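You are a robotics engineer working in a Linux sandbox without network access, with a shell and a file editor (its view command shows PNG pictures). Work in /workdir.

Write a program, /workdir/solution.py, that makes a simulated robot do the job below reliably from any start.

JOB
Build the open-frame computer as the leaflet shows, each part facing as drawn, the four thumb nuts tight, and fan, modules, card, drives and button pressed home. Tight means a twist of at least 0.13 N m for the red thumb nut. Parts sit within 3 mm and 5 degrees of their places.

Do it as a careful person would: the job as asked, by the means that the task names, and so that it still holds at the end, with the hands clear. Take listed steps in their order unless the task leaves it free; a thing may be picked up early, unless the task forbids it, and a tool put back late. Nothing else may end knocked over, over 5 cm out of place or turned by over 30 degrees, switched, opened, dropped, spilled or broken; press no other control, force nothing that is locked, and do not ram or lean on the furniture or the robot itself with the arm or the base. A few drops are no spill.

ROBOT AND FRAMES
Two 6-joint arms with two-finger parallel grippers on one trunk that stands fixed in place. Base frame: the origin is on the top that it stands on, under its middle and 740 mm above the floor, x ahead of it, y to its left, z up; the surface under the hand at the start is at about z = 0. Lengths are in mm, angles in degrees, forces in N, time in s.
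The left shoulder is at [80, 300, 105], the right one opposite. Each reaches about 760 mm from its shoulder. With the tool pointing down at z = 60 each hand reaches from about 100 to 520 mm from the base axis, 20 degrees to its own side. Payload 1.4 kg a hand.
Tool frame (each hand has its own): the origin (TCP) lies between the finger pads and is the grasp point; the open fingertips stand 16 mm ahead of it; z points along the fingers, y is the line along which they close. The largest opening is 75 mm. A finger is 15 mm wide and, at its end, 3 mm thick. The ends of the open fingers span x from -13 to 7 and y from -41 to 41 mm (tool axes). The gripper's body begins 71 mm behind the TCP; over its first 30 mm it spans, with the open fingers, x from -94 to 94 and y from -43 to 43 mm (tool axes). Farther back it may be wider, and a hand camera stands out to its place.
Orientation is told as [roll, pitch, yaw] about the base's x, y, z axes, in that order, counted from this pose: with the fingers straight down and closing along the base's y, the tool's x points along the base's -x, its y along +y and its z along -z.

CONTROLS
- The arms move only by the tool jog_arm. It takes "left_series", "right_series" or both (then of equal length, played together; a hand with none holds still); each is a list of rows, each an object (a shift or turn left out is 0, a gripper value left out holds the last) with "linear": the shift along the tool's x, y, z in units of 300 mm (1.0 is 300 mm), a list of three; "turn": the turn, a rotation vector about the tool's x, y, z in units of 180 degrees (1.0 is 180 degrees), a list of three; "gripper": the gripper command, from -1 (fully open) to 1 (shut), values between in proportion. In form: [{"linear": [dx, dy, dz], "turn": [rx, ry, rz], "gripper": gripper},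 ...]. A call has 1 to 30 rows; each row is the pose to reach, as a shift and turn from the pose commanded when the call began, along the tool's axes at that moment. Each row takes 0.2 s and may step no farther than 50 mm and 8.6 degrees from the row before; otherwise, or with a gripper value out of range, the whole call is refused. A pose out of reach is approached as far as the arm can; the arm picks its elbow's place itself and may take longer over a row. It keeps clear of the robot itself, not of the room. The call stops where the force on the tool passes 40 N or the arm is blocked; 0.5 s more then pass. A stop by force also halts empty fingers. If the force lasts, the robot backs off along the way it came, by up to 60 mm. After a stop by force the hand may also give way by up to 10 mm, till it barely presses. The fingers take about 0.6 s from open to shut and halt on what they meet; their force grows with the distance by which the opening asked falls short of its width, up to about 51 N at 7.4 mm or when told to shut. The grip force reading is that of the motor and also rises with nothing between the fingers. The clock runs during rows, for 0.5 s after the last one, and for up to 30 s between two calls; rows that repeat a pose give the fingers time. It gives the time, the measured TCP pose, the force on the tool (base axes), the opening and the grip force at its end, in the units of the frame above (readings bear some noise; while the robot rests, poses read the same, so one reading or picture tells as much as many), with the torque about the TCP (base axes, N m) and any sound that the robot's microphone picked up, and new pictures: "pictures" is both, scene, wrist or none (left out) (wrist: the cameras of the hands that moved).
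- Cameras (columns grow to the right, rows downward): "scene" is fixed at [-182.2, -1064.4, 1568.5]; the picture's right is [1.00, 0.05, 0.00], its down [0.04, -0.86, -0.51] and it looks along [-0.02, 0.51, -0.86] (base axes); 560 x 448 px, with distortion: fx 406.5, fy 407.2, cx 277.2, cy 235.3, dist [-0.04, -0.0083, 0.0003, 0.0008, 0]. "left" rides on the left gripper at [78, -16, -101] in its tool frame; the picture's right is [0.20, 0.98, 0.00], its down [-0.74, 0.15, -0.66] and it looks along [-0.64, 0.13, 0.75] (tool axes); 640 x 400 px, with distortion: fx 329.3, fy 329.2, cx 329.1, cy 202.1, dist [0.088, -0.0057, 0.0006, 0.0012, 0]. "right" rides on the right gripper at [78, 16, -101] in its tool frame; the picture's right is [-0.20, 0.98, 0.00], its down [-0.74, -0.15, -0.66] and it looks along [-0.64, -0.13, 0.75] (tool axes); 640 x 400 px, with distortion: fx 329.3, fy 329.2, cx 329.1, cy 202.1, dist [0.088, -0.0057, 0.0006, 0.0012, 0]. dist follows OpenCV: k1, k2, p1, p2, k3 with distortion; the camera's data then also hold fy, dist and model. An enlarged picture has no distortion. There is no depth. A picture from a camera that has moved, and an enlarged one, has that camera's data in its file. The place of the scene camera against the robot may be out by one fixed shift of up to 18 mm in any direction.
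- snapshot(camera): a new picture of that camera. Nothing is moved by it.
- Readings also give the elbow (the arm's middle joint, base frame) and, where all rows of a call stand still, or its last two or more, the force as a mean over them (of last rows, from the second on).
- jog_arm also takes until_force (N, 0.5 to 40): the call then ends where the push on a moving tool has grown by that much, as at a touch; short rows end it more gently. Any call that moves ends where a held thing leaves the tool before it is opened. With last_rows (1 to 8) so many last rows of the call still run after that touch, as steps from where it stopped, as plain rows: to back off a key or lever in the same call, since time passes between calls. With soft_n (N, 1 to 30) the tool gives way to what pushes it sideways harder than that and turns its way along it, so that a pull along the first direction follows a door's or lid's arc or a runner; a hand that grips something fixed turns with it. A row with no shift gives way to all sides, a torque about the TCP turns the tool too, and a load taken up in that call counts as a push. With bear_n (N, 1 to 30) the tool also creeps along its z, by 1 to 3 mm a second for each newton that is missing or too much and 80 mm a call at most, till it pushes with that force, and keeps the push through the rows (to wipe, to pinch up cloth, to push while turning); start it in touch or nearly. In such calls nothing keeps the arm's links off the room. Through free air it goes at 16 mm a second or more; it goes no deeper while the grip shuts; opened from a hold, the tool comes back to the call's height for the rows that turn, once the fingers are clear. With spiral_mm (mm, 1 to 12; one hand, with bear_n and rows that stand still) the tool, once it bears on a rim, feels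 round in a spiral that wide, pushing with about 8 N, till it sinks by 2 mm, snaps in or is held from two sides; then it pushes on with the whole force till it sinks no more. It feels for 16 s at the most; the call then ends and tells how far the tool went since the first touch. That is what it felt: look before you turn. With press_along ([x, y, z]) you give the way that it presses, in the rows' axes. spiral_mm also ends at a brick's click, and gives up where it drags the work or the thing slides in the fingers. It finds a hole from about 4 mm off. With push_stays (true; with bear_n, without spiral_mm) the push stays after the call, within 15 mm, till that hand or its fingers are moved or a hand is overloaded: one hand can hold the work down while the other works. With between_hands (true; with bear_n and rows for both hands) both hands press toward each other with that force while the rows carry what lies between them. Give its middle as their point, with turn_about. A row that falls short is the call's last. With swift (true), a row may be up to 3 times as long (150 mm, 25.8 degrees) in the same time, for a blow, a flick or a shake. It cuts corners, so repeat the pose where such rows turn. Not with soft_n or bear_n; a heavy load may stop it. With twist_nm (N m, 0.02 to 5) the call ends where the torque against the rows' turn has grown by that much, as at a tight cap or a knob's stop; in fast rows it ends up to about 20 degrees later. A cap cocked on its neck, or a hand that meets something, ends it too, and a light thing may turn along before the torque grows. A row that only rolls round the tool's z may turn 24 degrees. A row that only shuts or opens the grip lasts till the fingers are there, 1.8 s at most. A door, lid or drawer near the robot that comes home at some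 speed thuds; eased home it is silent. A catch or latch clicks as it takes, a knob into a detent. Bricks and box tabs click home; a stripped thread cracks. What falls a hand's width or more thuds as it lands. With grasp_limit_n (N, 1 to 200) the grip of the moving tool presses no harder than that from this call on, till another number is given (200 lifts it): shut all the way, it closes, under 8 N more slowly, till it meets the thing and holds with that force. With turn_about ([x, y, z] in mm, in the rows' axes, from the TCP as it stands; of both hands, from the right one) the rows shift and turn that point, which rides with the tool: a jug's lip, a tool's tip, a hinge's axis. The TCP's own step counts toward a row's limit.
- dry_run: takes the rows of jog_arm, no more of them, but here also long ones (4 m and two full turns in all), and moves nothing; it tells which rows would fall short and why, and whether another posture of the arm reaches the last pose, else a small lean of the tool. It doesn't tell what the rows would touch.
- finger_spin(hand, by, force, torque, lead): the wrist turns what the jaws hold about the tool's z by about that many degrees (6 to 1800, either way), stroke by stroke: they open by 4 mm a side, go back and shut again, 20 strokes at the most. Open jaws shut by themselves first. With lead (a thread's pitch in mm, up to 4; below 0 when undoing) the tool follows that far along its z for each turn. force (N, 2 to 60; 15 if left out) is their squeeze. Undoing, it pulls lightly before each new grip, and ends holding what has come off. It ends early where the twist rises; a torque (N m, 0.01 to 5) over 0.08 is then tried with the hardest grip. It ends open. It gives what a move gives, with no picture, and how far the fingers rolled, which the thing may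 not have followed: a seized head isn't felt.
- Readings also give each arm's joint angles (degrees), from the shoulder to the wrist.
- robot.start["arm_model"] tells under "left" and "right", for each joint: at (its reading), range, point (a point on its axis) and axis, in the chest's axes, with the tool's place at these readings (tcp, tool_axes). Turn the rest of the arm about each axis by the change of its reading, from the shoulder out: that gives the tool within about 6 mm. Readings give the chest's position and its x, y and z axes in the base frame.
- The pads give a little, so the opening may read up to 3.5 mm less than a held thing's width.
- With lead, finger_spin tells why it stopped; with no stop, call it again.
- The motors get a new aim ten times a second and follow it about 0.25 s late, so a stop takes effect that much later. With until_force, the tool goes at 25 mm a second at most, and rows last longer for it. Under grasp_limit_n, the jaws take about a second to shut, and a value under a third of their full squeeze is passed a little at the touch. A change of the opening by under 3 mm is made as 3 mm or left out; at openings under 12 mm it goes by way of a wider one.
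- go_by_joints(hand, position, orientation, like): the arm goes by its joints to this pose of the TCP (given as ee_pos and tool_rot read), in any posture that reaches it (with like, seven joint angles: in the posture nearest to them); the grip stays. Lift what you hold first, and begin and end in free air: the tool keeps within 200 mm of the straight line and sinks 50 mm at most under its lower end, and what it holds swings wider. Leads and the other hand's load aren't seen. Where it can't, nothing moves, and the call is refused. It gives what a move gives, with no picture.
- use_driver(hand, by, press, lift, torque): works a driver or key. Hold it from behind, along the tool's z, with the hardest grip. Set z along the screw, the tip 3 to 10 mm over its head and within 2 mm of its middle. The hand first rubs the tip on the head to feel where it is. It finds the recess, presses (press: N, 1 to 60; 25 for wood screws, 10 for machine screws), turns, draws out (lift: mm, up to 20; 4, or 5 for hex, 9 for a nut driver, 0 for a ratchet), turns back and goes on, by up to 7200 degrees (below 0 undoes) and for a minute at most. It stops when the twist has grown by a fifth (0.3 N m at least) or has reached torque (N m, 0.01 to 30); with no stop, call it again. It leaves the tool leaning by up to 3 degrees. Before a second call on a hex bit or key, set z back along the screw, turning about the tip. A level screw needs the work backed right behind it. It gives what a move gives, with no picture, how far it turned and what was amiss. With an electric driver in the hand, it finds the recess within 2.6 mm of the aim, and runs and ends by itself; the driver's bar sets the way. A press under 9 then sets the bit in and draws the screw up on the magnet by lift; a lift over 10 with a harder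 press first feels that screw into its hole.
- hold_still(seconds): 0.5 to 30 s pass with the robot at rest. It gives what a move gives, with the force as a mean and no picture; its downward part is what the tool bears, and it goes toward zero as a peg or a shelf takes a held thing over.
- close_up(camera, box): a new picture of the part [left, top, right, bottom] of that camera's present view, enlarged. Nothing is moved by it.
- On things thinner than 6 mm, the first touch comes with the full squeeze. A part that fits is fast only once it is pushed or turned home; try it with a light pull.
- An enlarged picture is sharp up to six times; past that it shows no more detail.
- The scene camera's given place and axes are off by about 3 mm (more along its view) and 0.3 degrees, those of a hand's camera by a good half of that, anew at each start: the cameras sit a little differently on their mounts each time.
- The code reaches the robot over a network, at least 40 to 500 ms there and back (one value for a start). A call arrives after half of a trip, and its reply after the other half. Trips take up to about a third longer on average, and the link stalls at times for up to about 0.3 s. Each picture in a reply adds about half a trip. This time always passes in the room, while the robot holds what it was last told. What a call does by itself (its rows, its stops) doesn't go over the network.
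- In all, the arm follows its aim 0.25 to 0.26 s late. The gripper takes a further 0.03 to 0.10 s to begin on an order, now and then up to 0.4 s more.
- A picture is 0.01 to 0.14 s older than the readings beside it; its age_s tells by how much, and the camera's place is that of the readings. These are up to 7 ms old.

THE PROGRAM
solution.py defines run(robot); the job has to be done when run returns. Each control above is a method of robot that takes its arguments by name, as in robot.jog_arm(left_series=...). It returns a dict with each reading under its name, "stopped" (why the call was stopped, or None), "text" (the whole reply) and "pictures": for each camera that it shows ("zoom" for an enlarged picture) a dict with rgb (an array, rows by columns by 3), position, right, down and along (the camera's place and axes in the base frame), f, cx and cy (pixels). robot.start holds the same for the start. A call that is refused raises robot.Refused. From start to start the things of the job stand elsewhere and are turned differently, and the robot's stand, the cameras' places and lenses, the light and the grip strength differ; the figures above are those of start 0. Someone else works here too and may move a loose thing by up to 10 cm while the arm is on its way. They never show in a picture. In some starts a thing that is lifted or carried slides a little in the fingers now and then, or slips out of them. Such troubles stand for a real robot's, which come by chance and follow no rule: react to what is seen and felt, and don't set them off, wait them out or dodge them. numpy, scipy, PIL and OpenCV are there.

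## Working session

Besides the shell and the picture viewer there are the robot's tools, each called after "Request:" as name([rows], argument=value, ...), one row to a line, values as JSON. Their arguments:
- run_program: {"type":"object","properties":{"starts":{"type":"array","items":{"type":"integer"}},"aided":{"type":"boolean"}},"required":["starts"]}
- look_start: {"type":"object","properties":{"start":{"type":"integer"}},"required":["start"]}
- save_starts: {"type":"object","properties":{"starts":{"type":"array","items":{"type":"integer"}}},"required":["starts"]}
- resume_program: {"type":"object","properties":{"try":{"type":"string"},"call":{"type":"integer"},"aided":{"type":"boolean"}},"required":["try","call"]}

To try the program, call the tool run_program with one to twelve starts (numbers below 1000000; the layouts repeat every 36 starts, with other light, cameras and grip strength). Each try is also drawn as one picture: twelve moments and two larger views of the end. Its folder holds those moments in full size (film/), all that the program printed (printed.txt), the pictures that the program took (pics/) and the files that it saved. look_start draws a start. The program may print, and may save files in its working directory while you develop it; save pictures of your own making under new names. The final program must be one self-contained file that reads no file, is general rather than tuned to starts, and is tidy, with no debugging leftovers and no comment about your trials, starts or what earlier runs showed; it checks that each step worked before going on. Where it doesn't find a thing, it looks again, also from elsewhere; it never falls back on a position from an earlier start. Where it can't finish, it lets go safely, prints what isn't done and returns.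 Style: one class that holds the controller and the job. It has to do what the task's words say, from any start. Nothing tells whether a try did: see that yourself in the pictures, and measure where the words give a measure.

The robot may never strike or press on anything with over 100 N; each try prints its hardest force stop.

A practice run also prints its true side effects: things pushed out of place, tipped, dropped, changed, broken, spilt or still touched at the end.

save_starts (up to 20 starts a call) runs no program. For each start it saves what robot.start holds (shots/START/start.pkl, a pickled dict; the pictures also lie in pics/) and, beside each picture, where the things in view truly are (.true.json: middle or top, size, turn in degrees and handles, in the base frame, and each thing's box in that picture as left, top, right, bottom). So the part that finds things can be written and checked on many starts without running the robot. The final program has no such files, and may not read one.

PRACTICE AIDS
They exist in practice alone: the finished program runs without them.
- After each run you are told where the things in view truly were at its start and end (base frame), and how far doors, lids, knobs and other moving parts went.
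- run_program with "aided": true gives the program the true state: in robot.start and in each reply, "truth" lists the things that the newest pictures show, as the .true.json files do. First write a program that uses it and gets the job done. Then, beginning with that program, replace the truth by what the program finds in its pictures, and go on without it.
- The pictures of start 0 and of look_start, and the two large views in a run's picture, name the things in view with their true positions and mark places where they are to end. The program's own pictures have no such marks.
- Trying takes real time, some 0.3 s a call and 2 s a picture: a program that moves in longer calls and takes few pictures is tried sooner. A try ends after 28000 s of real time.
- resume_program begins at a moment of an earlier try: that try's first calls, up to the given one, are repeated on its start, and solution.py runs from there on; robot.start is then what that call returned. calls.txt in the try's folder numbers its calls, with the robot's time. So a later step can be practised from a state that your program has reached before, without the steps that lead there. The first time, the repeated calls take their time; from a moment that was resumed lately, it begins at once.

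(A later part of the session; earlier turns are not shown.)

```bash
cd /workdir; cat src/c_vision.py src/c_wspot.py src/d_parts.py
```

```text
# ---------------------------------------------------------------- fitting models to pictures

MODEL_ERROR = .2
OPPONENT = np.array([[1 / 3, 1 / 3, 1 / 3], [1.1, -1.1, 0], [.55, .55, -1.1]])


def camera_pose(picture):
    u, _, v = np.linalg.svd(np.array([picture['right'], picture['down'], picture['along']]).T)
    return pose(u @ v, picture['position'])


def make_view(picture):
    """The picture without lens distortion."""
    rgb, f, centre = picture['rgb'], picture['f'], np.array([picture['cx'], picture['cy']])
    valid = np.ones(rgb.shape[:2], bool)
    if 'dist' in picture:
        height, width = valid.shape
        old = np.array([[f, 0, centre[0]], [0, picture['fy'], centre[1]], [0, 0, 1]])
        f, centre = f * 1.125, centre * 1.125 - [20, 6]
        new = np.array([[f, 0, centre[0]], [0, f, centre[1]], [0, 0, 1]])
        x, y = cv2.initUndistortRectifyMap(old, np.array(picture['dist']), None, new, (width + 40, height + 38), cv2.CV_32FC1)
        valid = (x > 0) & (y > 0) & (x < width - 1) & (y < height - 1)
        rgb = cv2.remap(rgb, x, y, cv2.INTER_CUBIC, borderMode=cv2.BORDER_REPLICATE)
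    valid[:3] = valid[-3:] = valid[:, :3] = valid[:, -3:] = False
    return Record(rgb=rgb, f=f, centre=centre, valid=valid, blurred={})


def project(view, X):
    return view.f * X[..., :2] / np.maximum(X[..., 2:], 1) + view.centre


def rays(view, pixels):
    d = np.c_[(pixels - view.centre) / view.f, np.ones(len(pixels))]
    return d / norm(d)[:, None]


def lookup(image, pixels):
    """The image at these pixels, its border standing for all that lies beyond."""
    index = np.clip(np.rint(pixels), 0, [image.shape[1] - 1, image.shape[0] - 1]).astype(int)
    return image[index[..., 1], index[..., 0]]


def cast(scene, directions, up):
    """Sends rays from the origin into a list of (shape, pose): range, what is hit, its shade and whether that is unsure."""
    n = len(directions)
    ranges, hit, shiny = np.full(n, 1e5), np.full(n, -1), directions @ up > -.25
    shade = np.tile(np.array(COLOURS['wood'], float), (n, 1))
    for number, (model, T) in enumerate(scene):
        middle = apply(T, model.middle)
        along = directions @ middle
        k = np.flatnonzero((middle @ middle - along ** 2 < model.radius ** 2) & (along > -model.radius))
        if not len(k):
            continue
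        slope = (directions[k] @ T[:3, :3]).astype(np.float32) @ model.normals.T
        slope[slope == 0] = 1e-9
        t = (model.offsets + model.normals @ (T[:3, 3] @ T[:3, :3]).astype(np.float32)) / slope
        entering = np.where(slope < 0, t, -1e6)
        near = np.maximum.reduceat(entering, model.first, 1)
        near[(near > np.minimum.reduceat(np.where(slope > 0, t, 1e6), model.first, 1)) | (near < 0)] = 1e6
        closer = near.min(1) < ranges[k]
        k, near = k[closer], near[closer]
        solid = near.argmin(1)
        face = np.where(model.owner == solid[:, None], entering[closer], -1e7).argmax(1)
        light = .6 + .4 * np.clip(model.normals[face] @ (up @ T[:3, :3]), -.5, 1)
        ranges[k], hit[k] = near.min(1), number * 1000 + solid
        shiny[k] = (model.names[solid] == 'steel') | (slope[closer][np.arange(len(k)), face] > -.2)
        shade[k] = model.colours[solid] * light[:, None]
    return ranges, hit, shade, shiny


def visible_edges(view, model, M, others, most):
    """The edge points of the model at M (camera frame) that show, with the step in colour expected across each."""
    E = model.edges
    X, t = apply(M, E[:, :3]), E[:, 3:6] @ M[:3, :3].T
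    k = E[:, 6] != 0
    v = X[k] - t[k] * (X[k] * t[k]).sum(1)[:, None]
    d = norm(v)[:, None] + 1e-6
    sine = np.clip(E[k, 6:7] / d, -.9, .9)
    X[k] += E[k, 6:7] * (np.cross(t[k], v) * np.sqrt(1 - sine ** 2) - sine * v) / d
    u, tangent = project(view, X), t[:, :2] - X[:, :2] * t[:, 2:] / np.maximum(X[:, 2:], 1)
    k = np.flatnonzero((X[:, 2] > 15) & lookup(view.valid, u) & (norm(tangent) > .15))
    k = k[np.linspace(0, len(k) - 1, min(len(k), 3 * most)).astype(int)]
    u, X, n = u[k], X[k], np.c_[-tangent[k, 1], tangent[k, 0]] / norm(tangent[k])[:, None]
    side = n * max(1., view.f / 600)
    ranges, hit, shade, shiny = (a.reshape((3, len(k)) + a.shape[1:])
                                 for a in cast([(model, M)] + others, rays(view, np.r_[u - side, u + side, u]), view.up))
    change = (np.log(shade[1] + 10) - np.log(shade[0] + 10)) @ OPPONENT.T
    g = np.flatnonzero((ranges[2] > norm(X) - .8) & (hit[:2] == E[k, 7]).any(0) & (norm(change) > .12)
                       & ((hit[0] != hit[1]) | model.sharp[E[k, 7].astype(int)]))
    cell = np.floor(u[g] / 3.5) @ [3, 3000] + np.rint(np.abs(n[g, 0]) * 2)
    g = g[np.sort(np.unique(cell, return_index=True)[1])]
    g = g[np.linspace(0, len(g) - 1, min(len(g), most)).astype(int)]
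    X, n = X[g], n[g]
    slope = view.f / X[:, 2:] * np.c_[n, -(n * X[:, :2]).sum(1) / X[:, 2]] @ M[:3, :3]
    return Record(u=u[g], n=n, change=change[g], shiny=shiny[:2].any(0)[g], crease=(hit[0] == hit[1])[g],
                  weight=E[k[g], 8], run=E[k[g], 9], depth=X[:, 2], J=np.c_[slope, np.cross(apply(inv(M), X), slope)])


def edge_candidates(view, e, reach, blur, count):
    """For each edge point, where picture edges cross its normal and how well each looks like the one expected."""
    if blur not in view.blurred:
        view.blurred[blur] = cv2.GaussianBlur(view.rgb.astype(np.float32), (0, 0), blur)
    step = max(.5, .6 * blur)
    offsets = np.arange(-np.ceil(reach / step) - 2, np.ceil(reach / step) + 3) * step
    P = e.u[:, None] + offsets[:, None] * e.n[:, None]
    along = np.c_[-e.n[:, 1], e.n[:, 0]][:, None] * max(1.5, 1.5 * blur)
    profile = sum(cv2.remap(view.blurred[blur], (P + a * along).astype(np.float32), None, cv2.INTER_LINEAR,
                            borderMode=cv2.BORDER_REPLICATE) for a in (-1, 0, 1)) / 3
    slope, offsets = norm(profile[:, 2:] - profile[:, :-2]), offsets[1:-1]
    h = int(np.ceil(1.6 * max(blur, .9) / step))
    logs = np.log(np.pad(profile, ((0, 0), (h, h), (0, 0)), 'edge') + 10) @ OPPONENT.T.astype(np.float32)
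    change = (logs[:, 2 * h:] - logs[:, :-2 * h])[:, 1:-1]
    size, expected, tint = norm(change) + 1e-6, norm(e.change)[:, None], norm(e.change[:, 1:])[:, None] + 1e-6
    cosine = np.einsum('nki,ni->nk', change, e.change) / size / expected
    tinted = np.einsum('nki,ni->nk', change[..., 1:], e.change[:, 1:]) / tint ** 2
    like = np.clip((cosine - .1) / .7, 0, 1)
    like = np.where(tint > .3, np.maximum(like * np.clip(.3 + 4 * tinted, .15, 1), np.clip(tinted / .45, 0, .9)), like)
    unsure = (e.shiny | e.crease)[:, None] | (expected < .45)
    like = np.maximum(like, .6 * unsure)
    faint = np.where(unsure, .08, np.clip(.25 * expected, .1, .3))
    peak = np.zeros(slope.shape, bool)
    peak[:, 1:-1] = (slope[:, 1:-1] > np.maximum(slope[:, :-2], 1.5 * step)) & (slope[:, 1:-1] >= slope[:, 2:])
    quality = like * size ** 2 / (size ** 2 + faint ** 2) * peak * lookup(view.valid, P[:, 1:-1])
    j = np.argsort(-quality * (1 - .3 * np.abs(offsets) / reach), 1)[:, :count]
    i, inner = np.arange(len(j))[:, None], np.clip(j, 1, len(offsets) - 2)
    a, b, c = slope[i, inner - 1], slope[i, inner], slope[i, inner + 1]
    return offsets[j] + step * np.clip(.5 * (a - c) / np.minimum(a - 2 * b + c, -1e-6), -.5, .5), quality[i, j]


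def weighted_slopes(view, e, trust):
    """Turns the edge points' offsets into information about the pose, given that each edge of the model is a little off."""
    runs = e.run == np.unique(e.run)[:, None]
    flaws = runs @ ((MODEL_ERROR * view.f / e.depth) ** 2 + .05) / runs.sum(1)
    shared = runs * trust
    return e.J.T * trust - (shared @ e.J).T / (shared.sum(1) + 1 / flaws) @ shared


def fit(view, model, prior, cov, others, rng):
    """The likeliest pose of the model in the camera frame, the share of its edges found, and the information matrix
    and vector that the view gives about a step from that pose."""
    M, stiffness, fine = prior, inv(cov), float(np.clip(view.f / 900, .7, 1.5))
    for attempt in range(6):
        e = visible_edges(view, model, M, others, 250 if attempt < 1 else 400)
        if len(e.u) < 8:
            return None
        J, away, weight = e.J, between(prior, M), e.weight * min(1., 120 / e.weight.sum())
        doubt = np.sqrt(np.percentile(((J @ cov) * J).sum(1), 85))
        reach = np.clip(2.8 * doubt, 4 * fine, 60 * fine)
        offsets, quality = edge_candidates(view, e, reach, fine if reach < 14 * fine else 2 * fine, 4 if reach < 15 else 7)
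        steps, scales = np.zeros((1, 6)), np.geomspace(1.8 * fine, .7 * fine, 6)
        if doubt > 1.2 * fine:
            scale = max(doubt / 5, 1.2 * fine)
            steps = np.r_[steps, 1.2 * rng.standard_normal((int(min(150 * doubt, 2500)), 6)) @ np.linalg.cholesky(cov).T]
            grid = np.linspace(-reach, reach, 61)[:, None]
            table = (quality[:, None] * np.exp(-.5 * ((grid - offsets[:, None]) / scale) ** 2)).max(2) * weight[:, None]
            table[:, [0, -1]] = 0
            cells = np.clip(np.rint((steps @ J.T + reach) * 30 / reach), 0, 60).astype(int)
            merit = table[np.arange(len(J)), cells].sum(1) - .25 * ((steps + away) @ stiffness * (steps + away)).sum(1)
            steps, scales = steps[np.argsort(-merit)[:10]], np.geomspace(1.3 * scale, max(fine, scale / 3), 8)
        slop = .7 * MODEL_ERROR * view.f / e.depth
        for scale in scales:
            errors, variance = offsets - (steps @ J.T)[..., None], scale ** 2 + slop ** 2
            belief = quality * np.exp(-.5 * errors ** 2 / variance[:, None])
            total = belief.sum(2)
            trust = weight * total / (total + .15) / variance
            info = (J.T * trust[:, None]) @ J
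            pull = (trust * (belief * errors).sum(2) / (total + 1e-9)) @ J - (steps + away) @ stiffness
            steps = steps + np.linalg.solve(info + stiffness, pull[..., None])[..., 0]
        best = (belief.max(2) @ weight - .25 * ((steps + away) @ stiffness * (steps + away)).sum(1)).argmax()
        M, moved = nudge(M, steps[best]), J @ steps[best]
        if len(steps) == 1 and np.abs(moved).max() < 1.5 * fine:
            break
        cov = inv(stiffness + info[best] / (30 if len(steps) > 1 else 5))
    found = (quality * np.exp(-.5 * ((offsets - moved[:, None]) / np.hypot(1.1 * fine, slop)[:, None]) ** 2)).max(1)
    seen = (belief * offsets).sum(2)[best] / (total[best] + 1e-9) - moved
    weighted = weighted_slopes(view, e, trust[best])
    step, score, count = between(prior, M), found @ weight / weight.sum(), e.weight.sum()
    return Record(M=M, step=step, info=weighted @ J, pull=weighted @ seen, score=score, count=count,
                  good=score > .33 + 2 / count and step @ stiffness @ step < 60)


# ---------------------------------------------------------------- spotting parts by their colours

TONES = dict(wood=(-.1, 0, 0, .3, .06, .11), black=(-1.15, -.23, -.46, .33, .09, .13), hole=(-1.3, -.24, -.48, .4, .09, .13),
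             grey=(-.35, -.25, -.48, .33, .05, .08), steel=(-.1, -.23, -.44, .42, .08, .11),
             plate=(.25, -.26, -.5, .3, .05, .07), white=(.3, -.23, -.44, .33, .05, .09), cream=(.4, -.22, -.36, .25, .05, .08),
             pcb=(-.47, -.85, -.46, .33, .22, .1), green=(-.22, -.97, -.24, .25, .2, .09), blue=(-.8, -.78, -1.28, .45, .24, .27),
             purple=(-.2, .1, -.97, .33, .11, .16), red=(-.96, 1.25, .55, .42, .33, .3), orange=(-.09, .37, .66, .33, .11, .25),
             yellow=(.2, -.12, .6, .25, .08, .2), teal=(-.9, -.38, -.58, .36, .18, .15))
OUTLOOKS = np.array([(np.sqrt(1 - z * z) * np.cos(2.4 * k), np.sqrt(1 - z * z) * np.sin(2.4 * k), z)
                     for k, z in enumerate(np.linspace(.2, .995, 48))])
SAMPLES = 120
CONVINCING = .27


def pattern(kind, key, places=(EYE,), stand=None):
    """How parts of a kind may rest: their poses over a point of the table, their stand, and the colour that marks them."""
    members = [(SHAPES[kind], place) for place in places] + ([(SHAPES[stand], EYE)] if stand else [])
    corners = np.concatenate([apply(place, model.hull) for model, place in members])
    return Record(kind=kind, key=list(TONES).index(key), places=places, stand=stand, members=members, portraits=None,
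                  middle=(corners.min(0) + corners.max(0)) / 2, radius=norm(np.ptp(corners, axis=0)) / 2)


DELIVERED = [pattern('frame', 'black', [at(z=PLATE_Z)]), pattern('board', 'pcb', [at(z=21.6)], 'board_stand'),
             pattern('leaflet', 'white'), pattern('card', 'green', [at(-1.2, 0, 4)], 'card_stand'),
             pattern('drive', 'blue', [at(20, 0, 4), at(-20, 0, 4)], 'drive_stand'),
             pattern('module', 'purple', [at(0, 18.9, 4), at(0, -18.9, 4)], 'module_stand'),
             pattern('sink', 'black'), pattern('fan', 'white'), pattern('chip', 'yellow', [at(z=14)], 'chip_stand'),
             pattern('button', 'green'), pattern('nut', 'red'), pattern('spacer', 'white')]


def portraits(sought):
    """For each outlook on a pattern: points on and round it, and the colours that show there."""
    if sought.portraits is None:
        rng, grid, distance = np.random.default_rng(0), np.linspace(-1.15, 1.15, 64) * sought.radius, 250 + sought.radius
        aims = np.array([(x, y, distance) for y in grid for x in grid])
        aims, rows = aims / norm(aims)[:, None], []
        for outlook in OUTLOOKS:
            camera = pose(Rotation.align_vectors([-outlook], [[0, 0, 1]])[0].as_matrix(), sought.middle + distance * outlook)
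            ranges, hit, _, _ = cast([(model, inv(camera) @ place) for model, place in sought.members], aims, camera[2, :3])
            colours = np.array([0 if h < 0 else list(TONES).index(sought.members[h // 1000][0].names[h % 1000]) for h in hit])
            away, nearest = distance_transform_edt(hit.reshape(64, 64) < 0, return_indices=True)
            points = apply(camera, aims * ranges.reshape(64, 64)[tuple(nearest)].reshape(-1, 1))
            useful = ((away == 0) | (away > 1.5) & (away < 6)).ravel()
            chance = useful * np.maximum(np.bincount(colours[useful])[colours], 20) ** -.6
            rows.append(np.c_[points, colours][rng.choice(len(aims), SAMPLES, p=chance / chance.sum())])
        sought.portraits = np.array(rows, np.float32)
    return sought.portraits


def colour_maps(tones):
    """For each colour and pixel, how well the two agree, from 0 to 1."""
    table = np.array(list(TONES.values()), np.float32)
    return np.array([1 / (1 + (((tones - row[:3]) ** 2 @ row[3:] ** -2) / 6) ** 2) for row in table])


def likeness(view, sought, M):
    """For poses of a pattern in the camera frame: the share of it that lies in view, and how well its colours agree there."""
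    eyes = -np.einsum('nij,ni->nj', M[:, :3, :3], M[:, :3, 3]) - sought.middle
    rows, M = portraits(sought)[(eyes @ OUTLOOKS.T).argmax(1)], M.astype(np.float32)
    X, colours = rows[..., :3] @ M[:, :3, :3].transpose(0, 2, 1) + M[:, None, :3, 3], rows[..., 3].astype(int)
    u, v = (np.clip(X[..., axis] * (float(view.f) / np.maximum(X[..., 2], 1)) + float(view.centre[axis] + .5), 0,
                    view.open.shape[1 - axis] - 1).astype(int) for axis in (0, 1))
    shown, cells = view.open[v, u], colours + len(TONES) * np.arange(len(M))[:, None]
    whole, seen, agreed = (np.bincount(cells.ravel(), np.ravel(weights), len(M) * len(TONES)).reshape(len(M), -1)
                           for weights in (np.ones(cells.shape), shown, shown * view.maps[colours, v, u]))
    weights, key = seen + 25 * (np.arange(len(TONES)) == sought.key), sought.key
    share = np.minimum(seen[:, 1:].sum(1) / whole[:, 1:].sum(1).clip(1), 1.3 * seen[:, key] / whole[:, key].clip(1))
    return share, np.exp((weights * np.log((agreed + .1) / (seen + 1) + .03)).sum(1) / weights.sum(1))


def on_table(points):
    return (points[..., 0] > 20) & (points[..., 0] < 700) & (np.abs(points[..., 1]) < 860)


def spot(view, camera, sought, rng):
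    """Poses on the table, best first, at which a pattern would give the colours of the view, with their merits."""
    radius, back, marks = sought.radius, inv(camera), portraits(sought).reshape(-1, 4)
    marks = marks[marks[:, 3] == sought.key, :3]
    _, blobs, stats, _ = cv2.connectedComponentsWithStats((view.unexplained & (view.maps[sought.key] > .5)).astype(np.uint8))
    v, u = np.nonzero((blobs > 0) & (stats[blobs, 4] > 5))
    if not len(u):
        return []
    chance = stats[blobs[v, u], 4] ** (-.3 if radius > 100 else -.7)
    k = rng.choice(len(u), min(4000 if radius > 25 else 1200, 400 + 4 * len(u)), p=chance / chance.sum())
    sight, marks = rays(view, np.c_[u[k], v[k]]) @ camera[:3, :3].T, marks[rng.integers(len(marks), size=len(k))]
    yaws, hits = rng.uniform(0, 2 * np.pi, len(k)), camera[:3, 3] + sight * (marks[:, 2:] - camera[2, 3]) / sight[:, 2:]
    centres = hits[:, :2] @ [1, 1j] - marks[:, :2] @ [1, 1j] * np.exp(1j * yaws)

    def poses(guesses):
        T = np.tile(EYE, (len(guesses), 1, 1))
        T[:, :3, :3], T[:, :2, 3] = Rotation.from_rotvec(guesses[:, 2:] * [0, 0, 1]).as_matrix(), guesses[:, :2]
        return T

    def merit(guesses):
        share, agreement = likeness(view, sought, back @ poses(guesses))
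        facing = sought.kind != 'leaflet' or (np.sin(guesses[:, 2]) < -.8) & (guesses[:, 0] > 450)
        return agreement * np.minimum(share / (.45 if radius > 100 else .7), 1) * (on_table(guesses[:, :2]) & facing)

    guesses, best = np.c_[centres.real, centres.imag, yaws], []
    merits = merit(guesses)
    while len(best) < 12 and merits.max() > .2:
        best.append(guesses[merits.argmax()])
        alike = (radius < 25) | (np.cos(guesses[:, 2] - best[-1][2]) > .8)
        merits[alike & (norm(guesses[:, :2] - best[-1][:2]) < .4 * radius + 4)] = 0
    if not best:
        return []
    best = np.array(best)
    for scale in np.geomspace(.14, .012, 9):
        trials = best[:, None] + rng.normal(0, scale, (len(best), 30, 3)) * (np.arange(30) > 0)[:, None] * [radius, radius, 1.3]
        merits = merit(trials.reshape(-1, 3)).reshape(-1, 30)
        best = trials[np.arange(len(best)), merits.argmax(1)]
    return sorted(zip(merits.max(1), poses(best)), key=lambda entry: -entry[0])


# ---------------------------------------------------------------- how each part is handled

PAD = 9.
BACK = 40.
NUT_OPENING = 29.
LONGEST_STROKE = 204
PITCH = .7
TIGHT = .28
ANY_YAW = range(0, 360, 15)
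SQUARE = range(0, 360, 90)
LEANS = range(-60, 61, 10)


def grips(width, yaws, spots, leans, cost=0.):
    """Tool poses in a part's frame that put the pads on these spots and close across the part's y turned by each yaw."""
    return [(at(x, y, z + 4 * np.sin(lean * DEG) ** 2, yaw, lean) @ DOWN @ at(z=-PAD), width, cost + np.hypot(x, y) / 20)
            for yaw in yaws for x, y, z in spots for lean in leans]


def slab_grips(width, yaw, along, heights):
    """Grips on the faces of an upright slab, from above, from its ends and from below."""
    spots = [(u, heights[-1], range(-70, 71, 10)) for u in along] + [(u, heights[0], range(140, 221, 20)) for u in along[::2]]
    spots += [(u, z, np.sign(u) * np.arange(30, 131, 20)) for u in (along[0], along[-1]) for z in heights[1:-1]]
    return [(at(yaw=yaw) @ at(u, 0, z, 0, lean) @ at(yaw=flip) @ DOWN @ at(z=-PAD), width, abs(u) / 20)
            for u, z, leans in spots for lean in leans for flip in (0, 180)]


def part(all_grips, turns, play, rise, mouth, rest=0., push=4., weight=0., stands=True):
    """turns: the yaws that look alike; play: room beside each finger; rise: the lift that frees it; mouth and rest: its
    height over its seat when it starts to go in and when it lies there loose; push: the force that seats it;
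    stands: whether it can be put down on the table."""
    tools, widths, costs = map(np.array, zip(*all_grips))
    return Record(grips=tools, widths=widths, costs=costs, turns=np.array([at(yaw=yaw) for yaw in turns]),
                  round=len(turns) > 4, play=play, rise=rise, mouth=mouth, rest=rest, push=push, snaps=push > 20,
                  weight=weight, stands=stands)


PARTS = dict(
    spacer=part(grips(13, ANY_YAW, [(0, 0, 11)], LEANS), ANY_YAW, 8, STUD, STUD),
    board=part(grips(43, (0, 180), [(2, 63.8, 12)], range(-30, 31, 10), -3), [0], 6, 20, STUD - 16, weight=3, stands=False),
    nut=part(grips(18, ANY_YAW, [(0, 0, 14.5)], LEANS), ANY_YAW, 8, 13, 12.4, 5),
    chip=part(grips(38, SQUARE, [(0, 0, 6.2)], range(-30, 31, 5)), [0], 6, 10, 2.7, push=2, stands=False),
    sink=part(grips(56, (0, 180), [(0, 0, 22)], LEANS) + grips(55, (90, 270), [(0, 0, 23)], LEANS, .5), (0, 180), 8, 15, 15,
              weight=1.5),
    fan=part(grips(56, SQUARE, [(0, 0, 10)], LEANS), SQUARE, 8, 12, 5.4, 1.5, 26, .4),
    module=part(slab_grips(6.6, 0, range(-54, 55, 18), (17, 22, 26)), [0], 7, 14, 7.2, 4.8, 30, .3, False),
    card=part(slab_grips(18, 90, range(-54, 55, 18), (26, 42, 58)), [0], 9, 18, 10, 5.4, 30, 2.2, False),
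    button=part(grips(27, ANY_YAW, [(0, 0, 21.5)], LEANS), ANY_YAW, 8, 14, 13.2, 1.2, 28),
    drive=part(slab_grips(6.8, 90, range(-24, 25, 12), (18, 40, 64, 88)), [0], 7, 26, 24, 5, 30, .7, False),
)

STEPS = ([('spacer', 'frame', at(BOARD_X + x, y)) for x, y in HOLES] + [('board', 'frame', at(BOARD_X, 0, 17.6))]
         + [('nut', 'board', at(*hole)) for hole in HOLES[:2]]
         + [('chip', 'board', at(*SOCKET, 3)), ('sink', 'board', at(*SOCKET, 7.4))]
         + [('nut', 'board', at(*post, 13.7)) for post in POSTS] + [('fan', 'sink', at(z=29.6))]
         + [('module', 'board', at(*slot)) for slot in SLOTS] + [('card', 'board', at(*CARD_SLOT))]
         + [('button', 'frame', at(*RING, 3))] + [('drive', 'frame', at(*bay)) for bay in BAYS[::-1]])
KIT = Counter(['leaflet', 'frame'] + [kind for kind, _, _ in STEPS])


def need(condition, trouble):
    if not condition:
        raise RuntimeError(trouble)


def cheapest(costs, extra, patience=400):
    """The index and the whole cost of the best entry, working out the dear extra cost only where it matters."""
    best = np.unravel_index(0, costs.shape), np.inf
    for flat in np.argsort(costs, None)[:patience]:
        k = np.unravel_index(flat, costs.shape)
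        if costs[k] + .3 >= best[1]:
            break
        best = min(best, (k, costs[k] + extra(*k)), key=lambda entry: entry[1])
    return best


def gap(room, centres, radii):
    """The narrowest gap between balls and the boxes and balls of a room, up to 30 mm."""
    least, middle = min(30, (cdist(centres, room.centres) - radii[:, None] - room.radii).min()), centres.mean(0)
    near = (norm(np.maximum(np.abs(middle @ room.turns + room.shifts) - room.halves, 0))
            < (norm(centres - middle) + radii).max() + least)
    outside = np.abs(centres @ room.turns[near] + room.shifts[near, None]) - room.halves[near, None]
    return (norm(np.maximum(outside, 0)) + np.minimum(outside.max(-1), 0) - radii).min(initial=least)


@functools.cache
def hand_gaps(kind):
    """The gap between the hands when the left holds a part with one grip (rows) and the right with another."""
    part, hands = PARTS[kind], []
    for side in (1, -1):
        balls = hand_balls(part.widths[0], side)
        balls = balls[(balls[:, 3] > 13) | ((balls[:, 1] > 0) & np.isin(balls[:, 2], (14.5, -3, -21, -49)))]
        hands.append(apply(part.grips, balls[:, :3]))
    radii, (left, right) = balls[:, 3] + np.clip(-balls[:, 2] / 8, 0, 12), hands
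    return np.array([(cdist(right.reshape(-1, 3), hand).reshape(len(right), len(radii), -1) - radii - radii[:, None]).min((1, 2))
                     for hand in left])
```

```bash
cd /workdir; cat src/e_ctrl.py
```

```text
OFFSET, GIVE, SAG, BASE, TOOL, DRIFT = (slice(k, k + 6) for k in range(0, 36, 6))
DRIFT_COV = spread(.45, .13)
ARM_COV = block_diag(np.diag(np.r_[1.5, 2, 2.5, 3, 2.5, 4, .06, .03, .03, .05, .04, .04, .01, .3, .5, .8, .5, 1] ** 2),
                     spread([8, 6, 4], [.6, 1, .4]), spread(.8, .3), DRIFT_COV)
TILT = dict(module=(3, .3), card=(.3, 2), drive=(.3, 1), leaflet=(2, .3))


class Builder:
    """The controller and the job."""

    def __init__(self, robot):
        self.robot, self.reply = robot, robot.start
        self.rng = np.random.default_rng(0)
        self.cov = np.zeros((0, 0))
        self.things, self.current, self.holds, self.snapped, self.last_seen = [], None, [], False, None
        self.arms = [self.make_arm('left', 1), self.make_arm('right', -1)]

    # ------------------------------------------------------------ readings and estimates

    def make_arm(self, name, side):
        arm = Record(name=name, side=side, home=at(60, 300 * side, 105), errors=np.zeros(36), woods=[],
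                     held=None, grip=None, parked=False, synced=False, width=OPEN)
        arm.errors[GIVE] = [-.38, -.07, -.06, -.13, -.15, -.16]
        arm.states = self.add_states(ARM_COV)
        arm.drift = slice(arm.states.stop - 6, arm.states.stop)
        reading = self.reading(arm)
        arm.read = arm.cmd = posture(arm.home, reading)
        arm.lens = self.reply['pictures'][name]
        arm.mount = arm.told_mount = inv(reading) @ camera_pose(arm.lens)
        return arm

    def add_states(self, cov):
        n = len(self.cov)
        self.cov = np.pad(self.cov, (0, len(cov)))
        self.cov[n:, n:] = cov
        return slice(n, n + len(cov))

    def add_thing(self, kind, T, cov):
        thing = Record(kind=kind, shape=SHAPES[kind], T=T, holder=None, placed=kind == 'frame',
                       origin=T, shunned=0., merit=0., states=self.add_states(cov))
        self.things.append(thing)
        return thing

    def restart(self, thing, T, cov, holder=None):
        """Gives a thing a new pose, in the room or in a hand, and forgets what was known of it."""
        self.cov[thing.states] = self.cov[:, thing.states] = 0
        self.cov[thing.states, thing.states] = cov
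        thing.T, thing.holder = T, holder

    def forget(self, thing):
        self.last_seen = self.where(thing)
        self.things = [other for other in self.things if other is not thing]

    def allow_sliding(self):
        """Allows for the frame to have slid a little on the table, with all that is on it."""
        A, frame = np.zeros((len(self.cov), 6)), self.all_of('frame')[0]
        for thing in self.things:
            if thing.placed and thing.holder is None:
                A[thing.states] = adjoint(inv(thing.T) @ frame.T)
        self.cov += A @ spread([.6, .6, 0], [0, 0, .2]) @ A.T

    def all_of(self, kind):
        return [thing for thing in self.things if thing.kind == kind]

    def reading(self, arm):
        return at(*self.reply[arm.name + '_ee_pos'], *self.reply[arm.name + '_tool_rot'][::-1]) @ DOWN

    def call(self, control, **arguments):
        self.reply = getattr(self.robot, control)(**arguments)
        self.snapped |= 'snap' in str(self.reply.get('heard'))
        for arm in self.arms:
            arm.width = self.reply[arm.name + '_gripper_width']
            self.note_reading(arm, self.reading(arm))
            if arm.name + '_series' in arguments and (self.reply['stopped'] or 'out of reach' in self.reply['text']):
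                arm.cmd, arm.synced = arm.read, False
                self.cov[arm.drift, arm.drift] += 2 * DRIFT_COV
        for arm in self.arms:
            if arm.held is not None and arm.width < .6 * PARTS[arm.held.kind].widths[arm.grip] - 1:
                self.lose(arm)
        return self.reply

    def lose(self, arm):
        thing, arm.held = arm.held, None
        self.restart(thing, self.where(thing), spread(2, 2))
        if not thing.placed:
            self.forget(thing)
        raise RuntimeError('it slipped out of the fingers')

    def note_reading(self, arm, reading):
        """The part of an arm's error that no parameter explains is forgotten as the arm moves on."""
        read = posture(arm.home, reading)
        keep = np.exp(-np.abs(read - arm.read).sum() / 40)
        self.cov[arm.drift] *= keep
        self.cov[:, arm.drift] *= keep
        self.cov[arm.drift, arm.drift] += (1 - keep ** 2) * DRIFT_COV
        arm.errors[DRIFT] *= keep
        arm.read = read

    def lever(self, arm, q):
        """How hard the hand's weight pulls on each joint."""
        frames = chain(arm.home, q)
        return jacobian(frames, pose(p=apply(frames[6], (-35, 0, -110))))[2] / DEG / 300

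    def joints(self, arm):
        x = arm.errors
        return arm.read + x[OFFSET] + x[GIVE] * (arm.cmd - arm.read) + x[SAG] * self.lever(arm, arm.read)

    def frames(self, arm, q):
        frames = chain(nudge(arm.home, arm.errors[BASE]), q)
        frames[..., 6, :, :] = frames[..., 6, :, :] @ nudge(EYE, arm.errors[TOOL] + arm.errors[DRIFT])
        return frames

    def tool(self, arm):
        return self.frames(arm, self.joints(arm))[6]

    def solve(self, arm, tool):
        return posture(nudge(arm.home, arm.errors[BASE]), tool @ inv(nudge(EYE, arm.errors[TOOL] + arm.errors[DRIFT])))

    def where(self, thing):
        return thing.T if thing.holder is None else self.tool(thing.holder) @ thing.T

    def sensitivity(self, arm, T):
        """How a frame that rides on the arm's tool depends on all the states."""
        H = np.zeros((6, len(self.cov)))
        if arm is not None:
            frames = self.frames(arm, self.joints(arm))
            J, tool = jacobian(frames, T), adjoint(inv(T) @ frames[6])
            H[:, arm.states] = np.c_[J, J * (arm.cmd - arm.read), J * self.lever(arm, arm.read),
                                     adjoint(inv(T) @ arm.home), tool, tool]
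        return H

    def correct(self, H, info, pull):
        """The Kalman update for a measurement given by its information matrix and vector."""
        gain = self.cov @ H.T @ inv(np.eye(len(H)) + info @ H @ self.cov @ H.T)
        change = gain @ pull
        self.cov -= gain @ info @ H @ self.cov
        self.cov = (self.cov + self.cov.T) / 2
        for arm in self.arms:
            arm.errors += change[arm.states]
        for thing in self.things:
            thing.T = nudge(thing.T, change[thing.states])

    # ------------------------------------------------------------ looking

    def take(self, arm, point=None, size=60.):
        """A picture from the arm's camera; with a point, an enlarged one that is so many mm wide there."""
        if point is None:
            picture = self.robot.snapshot(camera=arm.name)['pictures'][arm.name]
        else:
            wide, X = arm.lens, apply(inv(self.camera(arm)), point)
            whole = np.array(wide['rgb'].shape[1::-1])
            half = whole / 2 * np.clip(wide['f'] * size / max(X[2], 1) / whole[0], 1 / 6, 1)
            slope = X[:2] / max(X[2], 1)
            middle = np.clip(wide['f'] * slope * (1 + wide['dist'][0] * slope @ slope) + [wide['cx'], wide['cy']],
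                             half, whole - half)
            picture = self.robot.close_up(camera=arm.name, box=np.r_[middle - half, middle + half].tolist())['pictures']['zoom']
        self.note_reading(arm, camera_pose(picture) @ inv(arm.told_mount))
        view = make_view(picture)
        view.arm, view.grippers = arm, [gripper_shape(each.width) for each in self.arms]
        view.up = self.camera(arm)[2, :3]
        return view

    def scene(self, view, without=None):
        """All that is known, in the frame of the view's camera."""
        seen = inv(self.camera(view.arm))
        return ([(gripper, seen @ self.tool(arm)) for gripper, arm in zip(view.grippers, self.arms)]
                + [(thing.shape, seen @ self.where(thing)) for thing in self.things if thing is not without])

    def camera(self, arm):
        return self.tool(arm) @ arm.mount

    def expect(self, arm, thing):
        """Where the arm's camera should see a thing, and how that depends on all the states."""
        W = self.where(thing)
        H = self.sensitivity(thing.holder, W) - self.sensitivity(arm, W)
        H[:, thing.states] += np.eye(6)
        return inv(self.camera(arm)) @ W, H

    def upset(self, thing=None, arm=None):
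        """The covariance, over all states, of a sudden shift of a thing and of a fault in what is known of an arm."""
        cov = np.zeros(self.cov.shape)
        if thing is not None and thing.holder is None:
            cov[thing.states, thing.states] = spread([3, 3, 2], [3, 3, 5]) * min(1, 60 / thing.shape.radius)
        elif thing is not None:
            A = adjoint(inv(thing.T) @ at(z=PAD))
            cov[thing.states, thing.states] = A @ spread([3, .3, 3], [1, 6, 1.5]) @ A.T
        if arm is not None:
            cov[arm.states, arm.states] = .08 * ARM_COV
        return cov

    def learn(self, view, thing, found):
        """Updates all states with a fit."""
        prior, H = self.expect(view.arm, thing)
        eye = apply(inv(found.M), (0, 0, 0))
        ray = np.r_[eye * (norm(eye) * .2 / view.f + .25) / thing.shape.radius, 0, 0, 0]
        soften = inv(np.eye(6) + found.info @ (spread(.1, 7 / thing.shape.radius) + np.outer(ray, ray)))
        self.correct(H, soften @ found.info, soften @ (found.pull + found.info @ between(prior, found.M)))

    def measure(self, view, thing, upset=None):
        """Fits a thing to a view, and learns from it if the fit is good; a mediocre fit is tried again with the upset
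        allowed for. Returns the fit, or None if too little shows."""
        (prior, H), others = self.expect(view.arm, thing), self.scene(view, thing)
        cov = H @ self.cov @ H.T + spread(.2, .1)
        found = fit(view, thing.shape, prior, cov, others, self.rng)
        if found is None or found.count < 20:
            return None
        if upset is not None and found.score < .65:
            shifted = fit(view, thing.shape, prior, cov + H @ upset @ H.T, others, self.rng)
            if shifted is not None and shifted.good and shifted.score > found.score + .08:
                self.cov += upset
                found = shifted
        if found.good:
            self.learn(view, thing, found)
        return found

    def look(self, arm, things, point=None, size=60., subject=None):
        """Measures things in a new picture. Returns whether the subject, which may have shifted, was made out.
        In a wide picture the first large thing also puts the arm's calibration to the test."""
        view, seen, untested = self.take(arm, point, size), False, point is None
        for thing in things:
            upset = self.upset(thing) if thing is subject else self.upset(None, arm) if untested and thing.holder is None else None
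            found = self.measure(view, thing, upset)
            untested &= found is None or found.count < 100
            seen |= thing is subject and found is not None and found.good
        return seen

    def calibrate_mount(self, arm):
        """Finds where the camera sits from the outline of the open fingers."""
        view = self.take(arm, apply(self.tool(arm), (0, 0, -4)), 115)
        found = fit(view, gripper_shape(arm.width, 1.), inv(arm.mount), spread(2, .1), [], self.rng)
        if found is not None and found.score > .4:
            arm.mount = inv(found.M)
        return found is not None and found.score > .4

    # ------------------------------------------------------------ room to move

    def slack(self, arm, q):
        """Degrees left to the nearest joint limit."""
        both = np.stack([q, q - arm.errors[OFFSET]])
        return np.nan_to_num(np.minimum(both - LOW, HIGH - both).min((0, -1)), nan=-99)

    def balls(self, arm, q, width, load=None):
        """Balls that fill the arm, its hand and a load (shape, pose in the hand) for each posture, their radii, and
        the gap that the robot itself sees between that hand and its upper arm."""
        q, hand = np.reshape(q, (-1, 6)), hand_balls(width, arm.side)
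        if load is not None:
            hand = np.r_[hand, np.insert(apply(load[1], load[0].hull), 3, 0, 1)]
        frames, told = self.frames(arm, q), chain(EYE, q - arm.errors[OFFSET])
        links = np.stack([(frames[:, link] @ np.r_[p, 1.])[:, :3] for link, p, _ in ARM_BALLS], 1)
        X = apply(inv(told[:, 1]) @ told[:, 6], hand[:, :3])
        own = (norm(X - np.clip(X, 0, [0, 0, 264])) - hand[:, 3]).min(1) - 49
        return np.concatenate([links, apply(frames[:, 6], hand[:, :3])], 1), np.r_[[r for _, _, r in ARM_BALLS], hand[:, 3]], own

    def obstacles(self, arm, moved=(), other=None, parked=False):
        """Boxes round all that the arm must not touch. moved: pairs of a thing and another pose for it, or None;
        other: another posture and opening for the other arm."""
        poses, halves = [[at(z=-50), at(-20, 0, 400)]], [[(2000, 2000, 50), (55, 55, 400)]]
        for each in self.arms:
            poses.append([each.home @ at(z=-70), each.home @ at(z=-100)])
            halves.append([(38, 38, 35), (38, 102, 12)])
        for thing in self.things:
            T = next((T for one, T in moved if one is thing), None if thing.holder is arm else self.where(thing))
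            if T is not None:
                poses.append(T @ thing.shape.box_poses)
                halves.append(thing.shape.box_halves)
        partner = self.partner(arm)
        centres, radii, _ = self.balls(partner, *(other or ((self.parking(partner), 0) if parked else
                                                           (self.joints(partner), partner.width))))
        back = inv(np.concatenate(poses))
        return Record(turns=back[:, :3, :3].transpose(0, 2, 1), shifts=back[:, :3, 3], halves=np.concatenate(halves),
                      centres=centres[0], radii=radii)

    def partner(self, arm):
        return self.arms[arm is self.arms[0]]

    def clearance(self, arm, q, width, room, load=None, wary=False):
        """The narrowest gap between the arm and the obstacles, up to 30 mm, for each posture. If wary, the thick
        parts of the arm count as thicker still."""
        centres, radii, own = self.balls(arm, q, width, load)
        radii, n = radii + wary * np.clip(.5 * radii - .7, 0, 8), len(ARM_BALLS)
        return np.minimum(2 * own, [min(gap(room, points[2:n], radii[2:n]), gap(room, points[n:], radii[n:])) for points in centres])

    def load(self, arm):
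        return None if arm.held is None else (arm.held.shape, arm.held.T)

    def route(self, arm, goal, width):
        """Postures that lead to the goal with room to spare, or None."""
        start, room, load = self.joints(arm), self.obstacles(arm), self.load(arm)
        ends = self.frames(arm, np.array([start, goal]))[:, 6, :3, 3]
        tight = self.clearance(arm, [start, goal], width, room, load)

        def free(a, b, margin):
            q = np.linspace(a, b, int(np.abs((b - a) * [8, 8, 6, 4.5, 3.5, 2]).sum() / 14) + 2)
            away = cdist(self.frames(arm, q)[:, 6, :3, 3], ends)
            need = np.minimum((np.minimum(tight * .7, tight - 1.5) + .25 * away).min(1), margin)
            order = self.rng.permutation(len(q))
            return all((self.clearance(arm, q[k], width, room, load) >= need[k]).all()
                       for k in np.array_split(order, len(q) // 6 + 1))

        def raised(q):
            T = self.frames(arm, q)[6]
            lifted = self.solve(arm, at(z=self.rng.uniform(20, 110)) @ T)
            if self.rng.random() < .5 or self.slack(arm, lifted) < 2:
                lifted = q + self.rng.uniform([-8, -35, -20, -30, -8, -15], [8, 0, 25, 10, 8, 15]) * self.rng.uniform(.2, 1.3)
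            return np.clip(lifted, LOW + 8, HIGH - 8)

        for margin in (22, 14, 8):
            if free(start, goal, margin):
                return [goal]
            trees = [[[start]], [[goal]]]
            for attempt in range(70):
                grow, far = trees[attempt % 2], trees[1 - attempt % 2]
                branch = grow[self.rng.integers(len(grow)) if attempt > 12 else 0]
                q = raised(branch[-1] + (far[0][0] - branch[-1]) * self.rng.choice([0, 0, .5 * self.rng.random()]))
                if free(branch[-1], q, margin):
                    grow.append(branch + [q])
                    for twig in sorted(far, key=lambda twig: norm(twig[-1] - q))[:3]:
                        if free(q, twig[-1], margin):
                            path = grow[-1] + twig[::-1]
                            return (path[::-1] if attempt % 2 else path)[1:]
        return None

    # ------------------------------------------------------------ moving

    def drive(self, arm, commands, **options):
        """Sends joint commands as rows. Returns whether all of them ran."""
        arm.parked, dense, last = False, [], arm.cmd
        for q in commands:
            step = between(*chain(arm.home, [last, q])[:, 6])
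            rows = max(norm(step[:3]) / 45, norm(step[3:]) / DEG / 7.5) / (3 if options.get('swift') else 1)
            dense += list(np.linspace(last, q, int(rows) + 2)[1:])
            last = q
        for k in range(0, len(dense), 30):
            origin = chain(arm.home, arm.cmd)[6]
            steps = [between(origin, T) for T in chain(arm.home, dense[k:k + 30])[:, 6]]
            rows = [dict(linear=(s[:3] / 300).tolist(), turn=(s[3:] / np.pi).tolist()) for s in steps]
            arm.cmd = dense[k:k + 30][-1]
            if self.call('jog_arm', **{arm.name + '_series': rows}, **options)['stopped']:
                return False
        return True

    def sync(self, arm):
        """Makes the commanded pose known again; only in free air."""
        T = chain(arm.home, arm.cmd)[6]
        angles = Rotation.from_matrix((T @ DOWN)[:3, :3]).as_euler('xyz', degrees=True)
        self.call('go_by_joints', hand=arm.name, position=T[:3, 3].tolist(), orientation=angles.tolist())
        arm.synced = True

    def set_fingers(self, arm, width, **options):
        value = float(np.clip(1 - 2 * width / OPEN, -1, 1))
        self.call('jog_arm', **{arm.name + '_series': [dict(gripper=value)]}, **options)

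    def friction(self, arm, q):
        """How far the command leads each joint when it moves down (first row) and up."""
        return FRICTION + FRICTION_BY_LOAD * np.abs(self.lever(arm, q))

    def burden(self, arm, q):
        """How far the command leads each joint to bear what is held."""
        if arm.held is None:
            return 0
        centre = apply(self.frames(arm, q)[6] @ arm.held.T, arm.held.shape.middle)
        return -PARTS[arm.held.kind].weight * self.thrust(arm, q, centre)

    def thrust(self, arm, q, point, force=(0, 0, -1)):
        """How far the command leads each joint to push with a force at a point of the room."""
        return np.array(force) @ jacobian(self.frames(arm, q), pose(p=point))[:3] / DEG / STIFFNESS

    def command(self, arm, q, direction, extra=0.):
        """The command that drags each joint up (1) or down (-1) to this posture, or lets it rest there (0)."""
        x, friction = arm.errors, self.friction(arm, q)
        lead = friction.mean(0) + direction * (np.ptp(friction, axis=0) / 2 + extra) + self.burden(arm, q)
        return np.clip(q - x[OFFSET] - x[SAG] * self.lever(arm, q) + (1 - x[GIVE]) * lead, LOW, HIGH)

    def follow(self, arm, postures, speed=28., rest=2):
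        """Goes through postures at up to so many mm a row, slowly at both ends."""
        knots = np.array([self.joints(arm)] + list(postures))
        fine = np.concatenate([np.linspace(a, b, 12, endpoint=False) for a, b in zip(knots, knots[1:])] + [knots[-1:]])
        tools = chain(arm.home, fine)[:, 6]
        strides = np.maximum(norm(np.diff(tools[:, :3, 3], axis=0)), 3.5 * norm(np.diff(tools[:, :3, :3], axis=0).reshape(-1, 9)) / DEG)
        along, marks = np.r_[0, np.cumsum(strides + 1e-6)], [0.]
        while marks[-1] < along[-1]:
            marks.append(marks[-1] + min(speed, 6 + .7 * marks[-1], 2.5 + .4 * (along[-1] - marks[-1])))
        path = np.stack([np.interp(marks[1:], along, column) for column in fine.T], 1)
        q, direction, commands = knots[0], np.zeros(6), []
        for goal in path:
            going = np.abs(goal - q) > .08
            q, direction = np.where(going, goal, q), np.where(going, np.sign(goal - q), direction)
            commands.append(self.command(arm, q, direction))
        return self.drive(arm, commands + commands[-1:] * rest + [self.command(arm, q, 0)] * (rest > 0))

    def slide(self, arm, goal, speed=8., rest=2):
        """Takes the tool straight to a pose."""
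        T = self.tool(arm)
        step = between(T, goal)
        q = self.solve(arm, np.array([nudge(T, step * u) for u in np.linspace(0, 1, int(norm(step[:3]) / 8) + 2)[1:]]))
        q = q[np.cumprod(self.slack(arm, q) > -3) > 0]
        return len(q) > 0 and self.follow(arm, q, speed, rest)

    def travel(self, arm, goal, width=None):
        """Takes the arm to a posture by a free way."""
        self.sync(arm)
        path = self.route(arm, goal, max(arm.width, width or 0))
        return path is not None and self.follow(arm, path)

    def settle(self, arm, T, goal, allowed, dip=False, tries=6):
        """Small moves of the surest joints till the frame T on the tool is at the goal, to within what is allowed
        along and about its axes (mm, degrees); with dip, till a dip would take it there. Returns the moves made."""
        allowed, extra = np.array(allowed) * [1, 1, 1, DEG, DEG, DEG], np.zeros(6)
        subsets = np.array(list(itertools.product((0, 1), repeat=6)))
        for attempt in range(tries):
            q = self.joints(arm)
            frames = self.frames(arm, q)
            error, J = between(frames[6] @ T, goal) / allowed, jacobian(frames, frames[6] @ T) / allowed[:, None]
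            if dip:
                error, J = error - J[:, 1] * error[2] / J[2, 1], J - np.outer(J[:, 1], J[2] / J[2, 1])
            J = J * subsets[:, None]
            moves = np.linalg.solve(J.transpose(0, 2, 1) @ J + .1 * np.eye(6), (error @ J)[..., None])
            costs = (((J @ moves)[..., 0] - error) ** 2).sum(1) + ((J * SCATTER) ** 2).sum((1, 2)) * .4
            if np.abs(error).max() < 1 or costs.argmin() == 0:
                return attempt
            move = moves[costs.argmin(), :, 0]
            direction = np.sign(move) * (np.abs(move) > .02)
            if not self.drive(arm, [self.command(arm, q + move, direction, extra)] * 3 + [self.command(arm, q + move, 0)]):
                break
            extra = np.clip(extra + .5 * direction * (q + move - self.joints(arm)), -.2, .6)
        return tries

    def dip(self, arm, T, depth):
        """Lowers the frame T on the tool by the shoulder alone, which keeps it from straying."""
        q, shoulder = self.joints(arm), np.eye(6)[1]
        frames = self.frames(arm, q)
        angle = -depth / jacobian(frames, frames[6] @ T)[2, 1]
        steps = np.r_[np.linspace(0, angle, int(abs(depth) / 2.5) + 2), angle]
        return self.drive(arm, [self.command(arm, q + step * shoulder, shoulder * np.sign(angle)) for step in steps])

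    def insight(self, arm, tool, thing):
        """The information about a held thing that a close view would give with the arm's tool at this pose."""
        camera, holder = tool @ arm.mount, thing.holder
        M = inv(camera) @ self.where(thing)
        f = np.clip(320 * M[2, 3] / (thing.shape.radius + 15), 330, 1950)
        view = Record(f=f, centre=[320, 200] - f * M[:2, 3] / max(M[2, 3], 1), up=camera[2, :3],
                      valid=np.pad(np.ones((400, 640), bool), 1))
        others = [(gripper_shape(arm.width), tool), (gripper_shape(holder.width), self.tool(holder))]
        others += [(one.shape, one.T) for one in self.things if one.placed]
        e = visible_edges(view, thing.shape, M, [(model, inv(camera) @ T) for model, T in others], 100)
        return weighted_slopes(view, e, e.weight / 2) @ e.J

    def vantages(self, arm, point):
        """Random postures in which the camera has a point in view beside the fingers, its distances and lines of sight."""
        bearing = np.arctan2(*(point - arm.home[:3, 3])[1::-1]) / DEG
        q = self.rng.uniform([bearing - 60, -50, -40, -70, -60, -100], [bearing + 60, 50, 60, 75, 60, 100], (12000, 6))
        cameras = self.frames(arm, q)[:, 6] @ arm.mount
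        distance = norm(point - cameras[:, :3, 3])
        sight = (point - cameras[:, :3, 3]) / distance[:, None]
        x, y, z = np.einsum('ni,nij->jn', sight, cameras[:, :3, :3])
        usable = (self.slack(arm, q) > 6) & (np.abs(x) < .5) & (z > 0) & (y > -.42) & (y < .6 * np.abs(x) - .25) & (sight[:, 2] < -.22)
        return q[usable], distance[usable], sight[usable]

    def watch(self, arm, point, thing, allowed):
        """Puts the arm's camera where it best sees what the other arm holds over a point, if it can."""
        other, room = self.partner(arm), self.obstacles(arm, [(thing, None)])
        q, distance, sight = self.vantages(arm, point)
        tools, first = self.frames(arm, q)[:, 6], point - self.camera(other)[:3, 3]
        usable = (norm(tools[:, :2, 3] - point[:2]) > 170) & (tools[:, 2, 3] > 70)
        costs = distance / 150 + sight[:, 2] ** 2 + norm(q - self.joints(arm)) / 300
        aslant = 3 * (sight @ first / norm(first)) ** 2 + 2 * (sight[:, :2] @ first[:2] / norm(first[:2])) ** 2
        known, options = self.insight(other, self.tool(other), thing) + inv(spread(3, 3)), []
        for k in sorted(np.flatnonzero(usable), key=lambda k: costs[k] + aslant[k]):
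            if len(options) < 16 and self.clearance(arm, q[k], arm.width, room)[0] > 28:
                line = point - sight[k] * np.geomspace(7, distance[k], 50)[:, None]
                hidden = np.clip(3 - gap(room, line, .08 * norm(line - point)), 0, 8)
                doubt = np.sqrt(np.diag(inv(known + self.insight(arm, tools[k], thing))) / np.diag(allowed))
                options.append((costs[k] + aslant[k] / 3 + hidden / 2 + 2 * norm(doubt), k))
        return any(self.travel(arm, q[k]) for _, k in sorted(options)[:2])

    def parking(self, arm):
        return np.array([45. * arm.side, -14, 0, 80, 0, 0])

    def park(self, arm):
        if not arm.parked:
            arm.parked = self.travel(arm, self.parking(arm))
        if arm.held is None and arm.width > 3:
            self.set_fingers(arm, 0)
```

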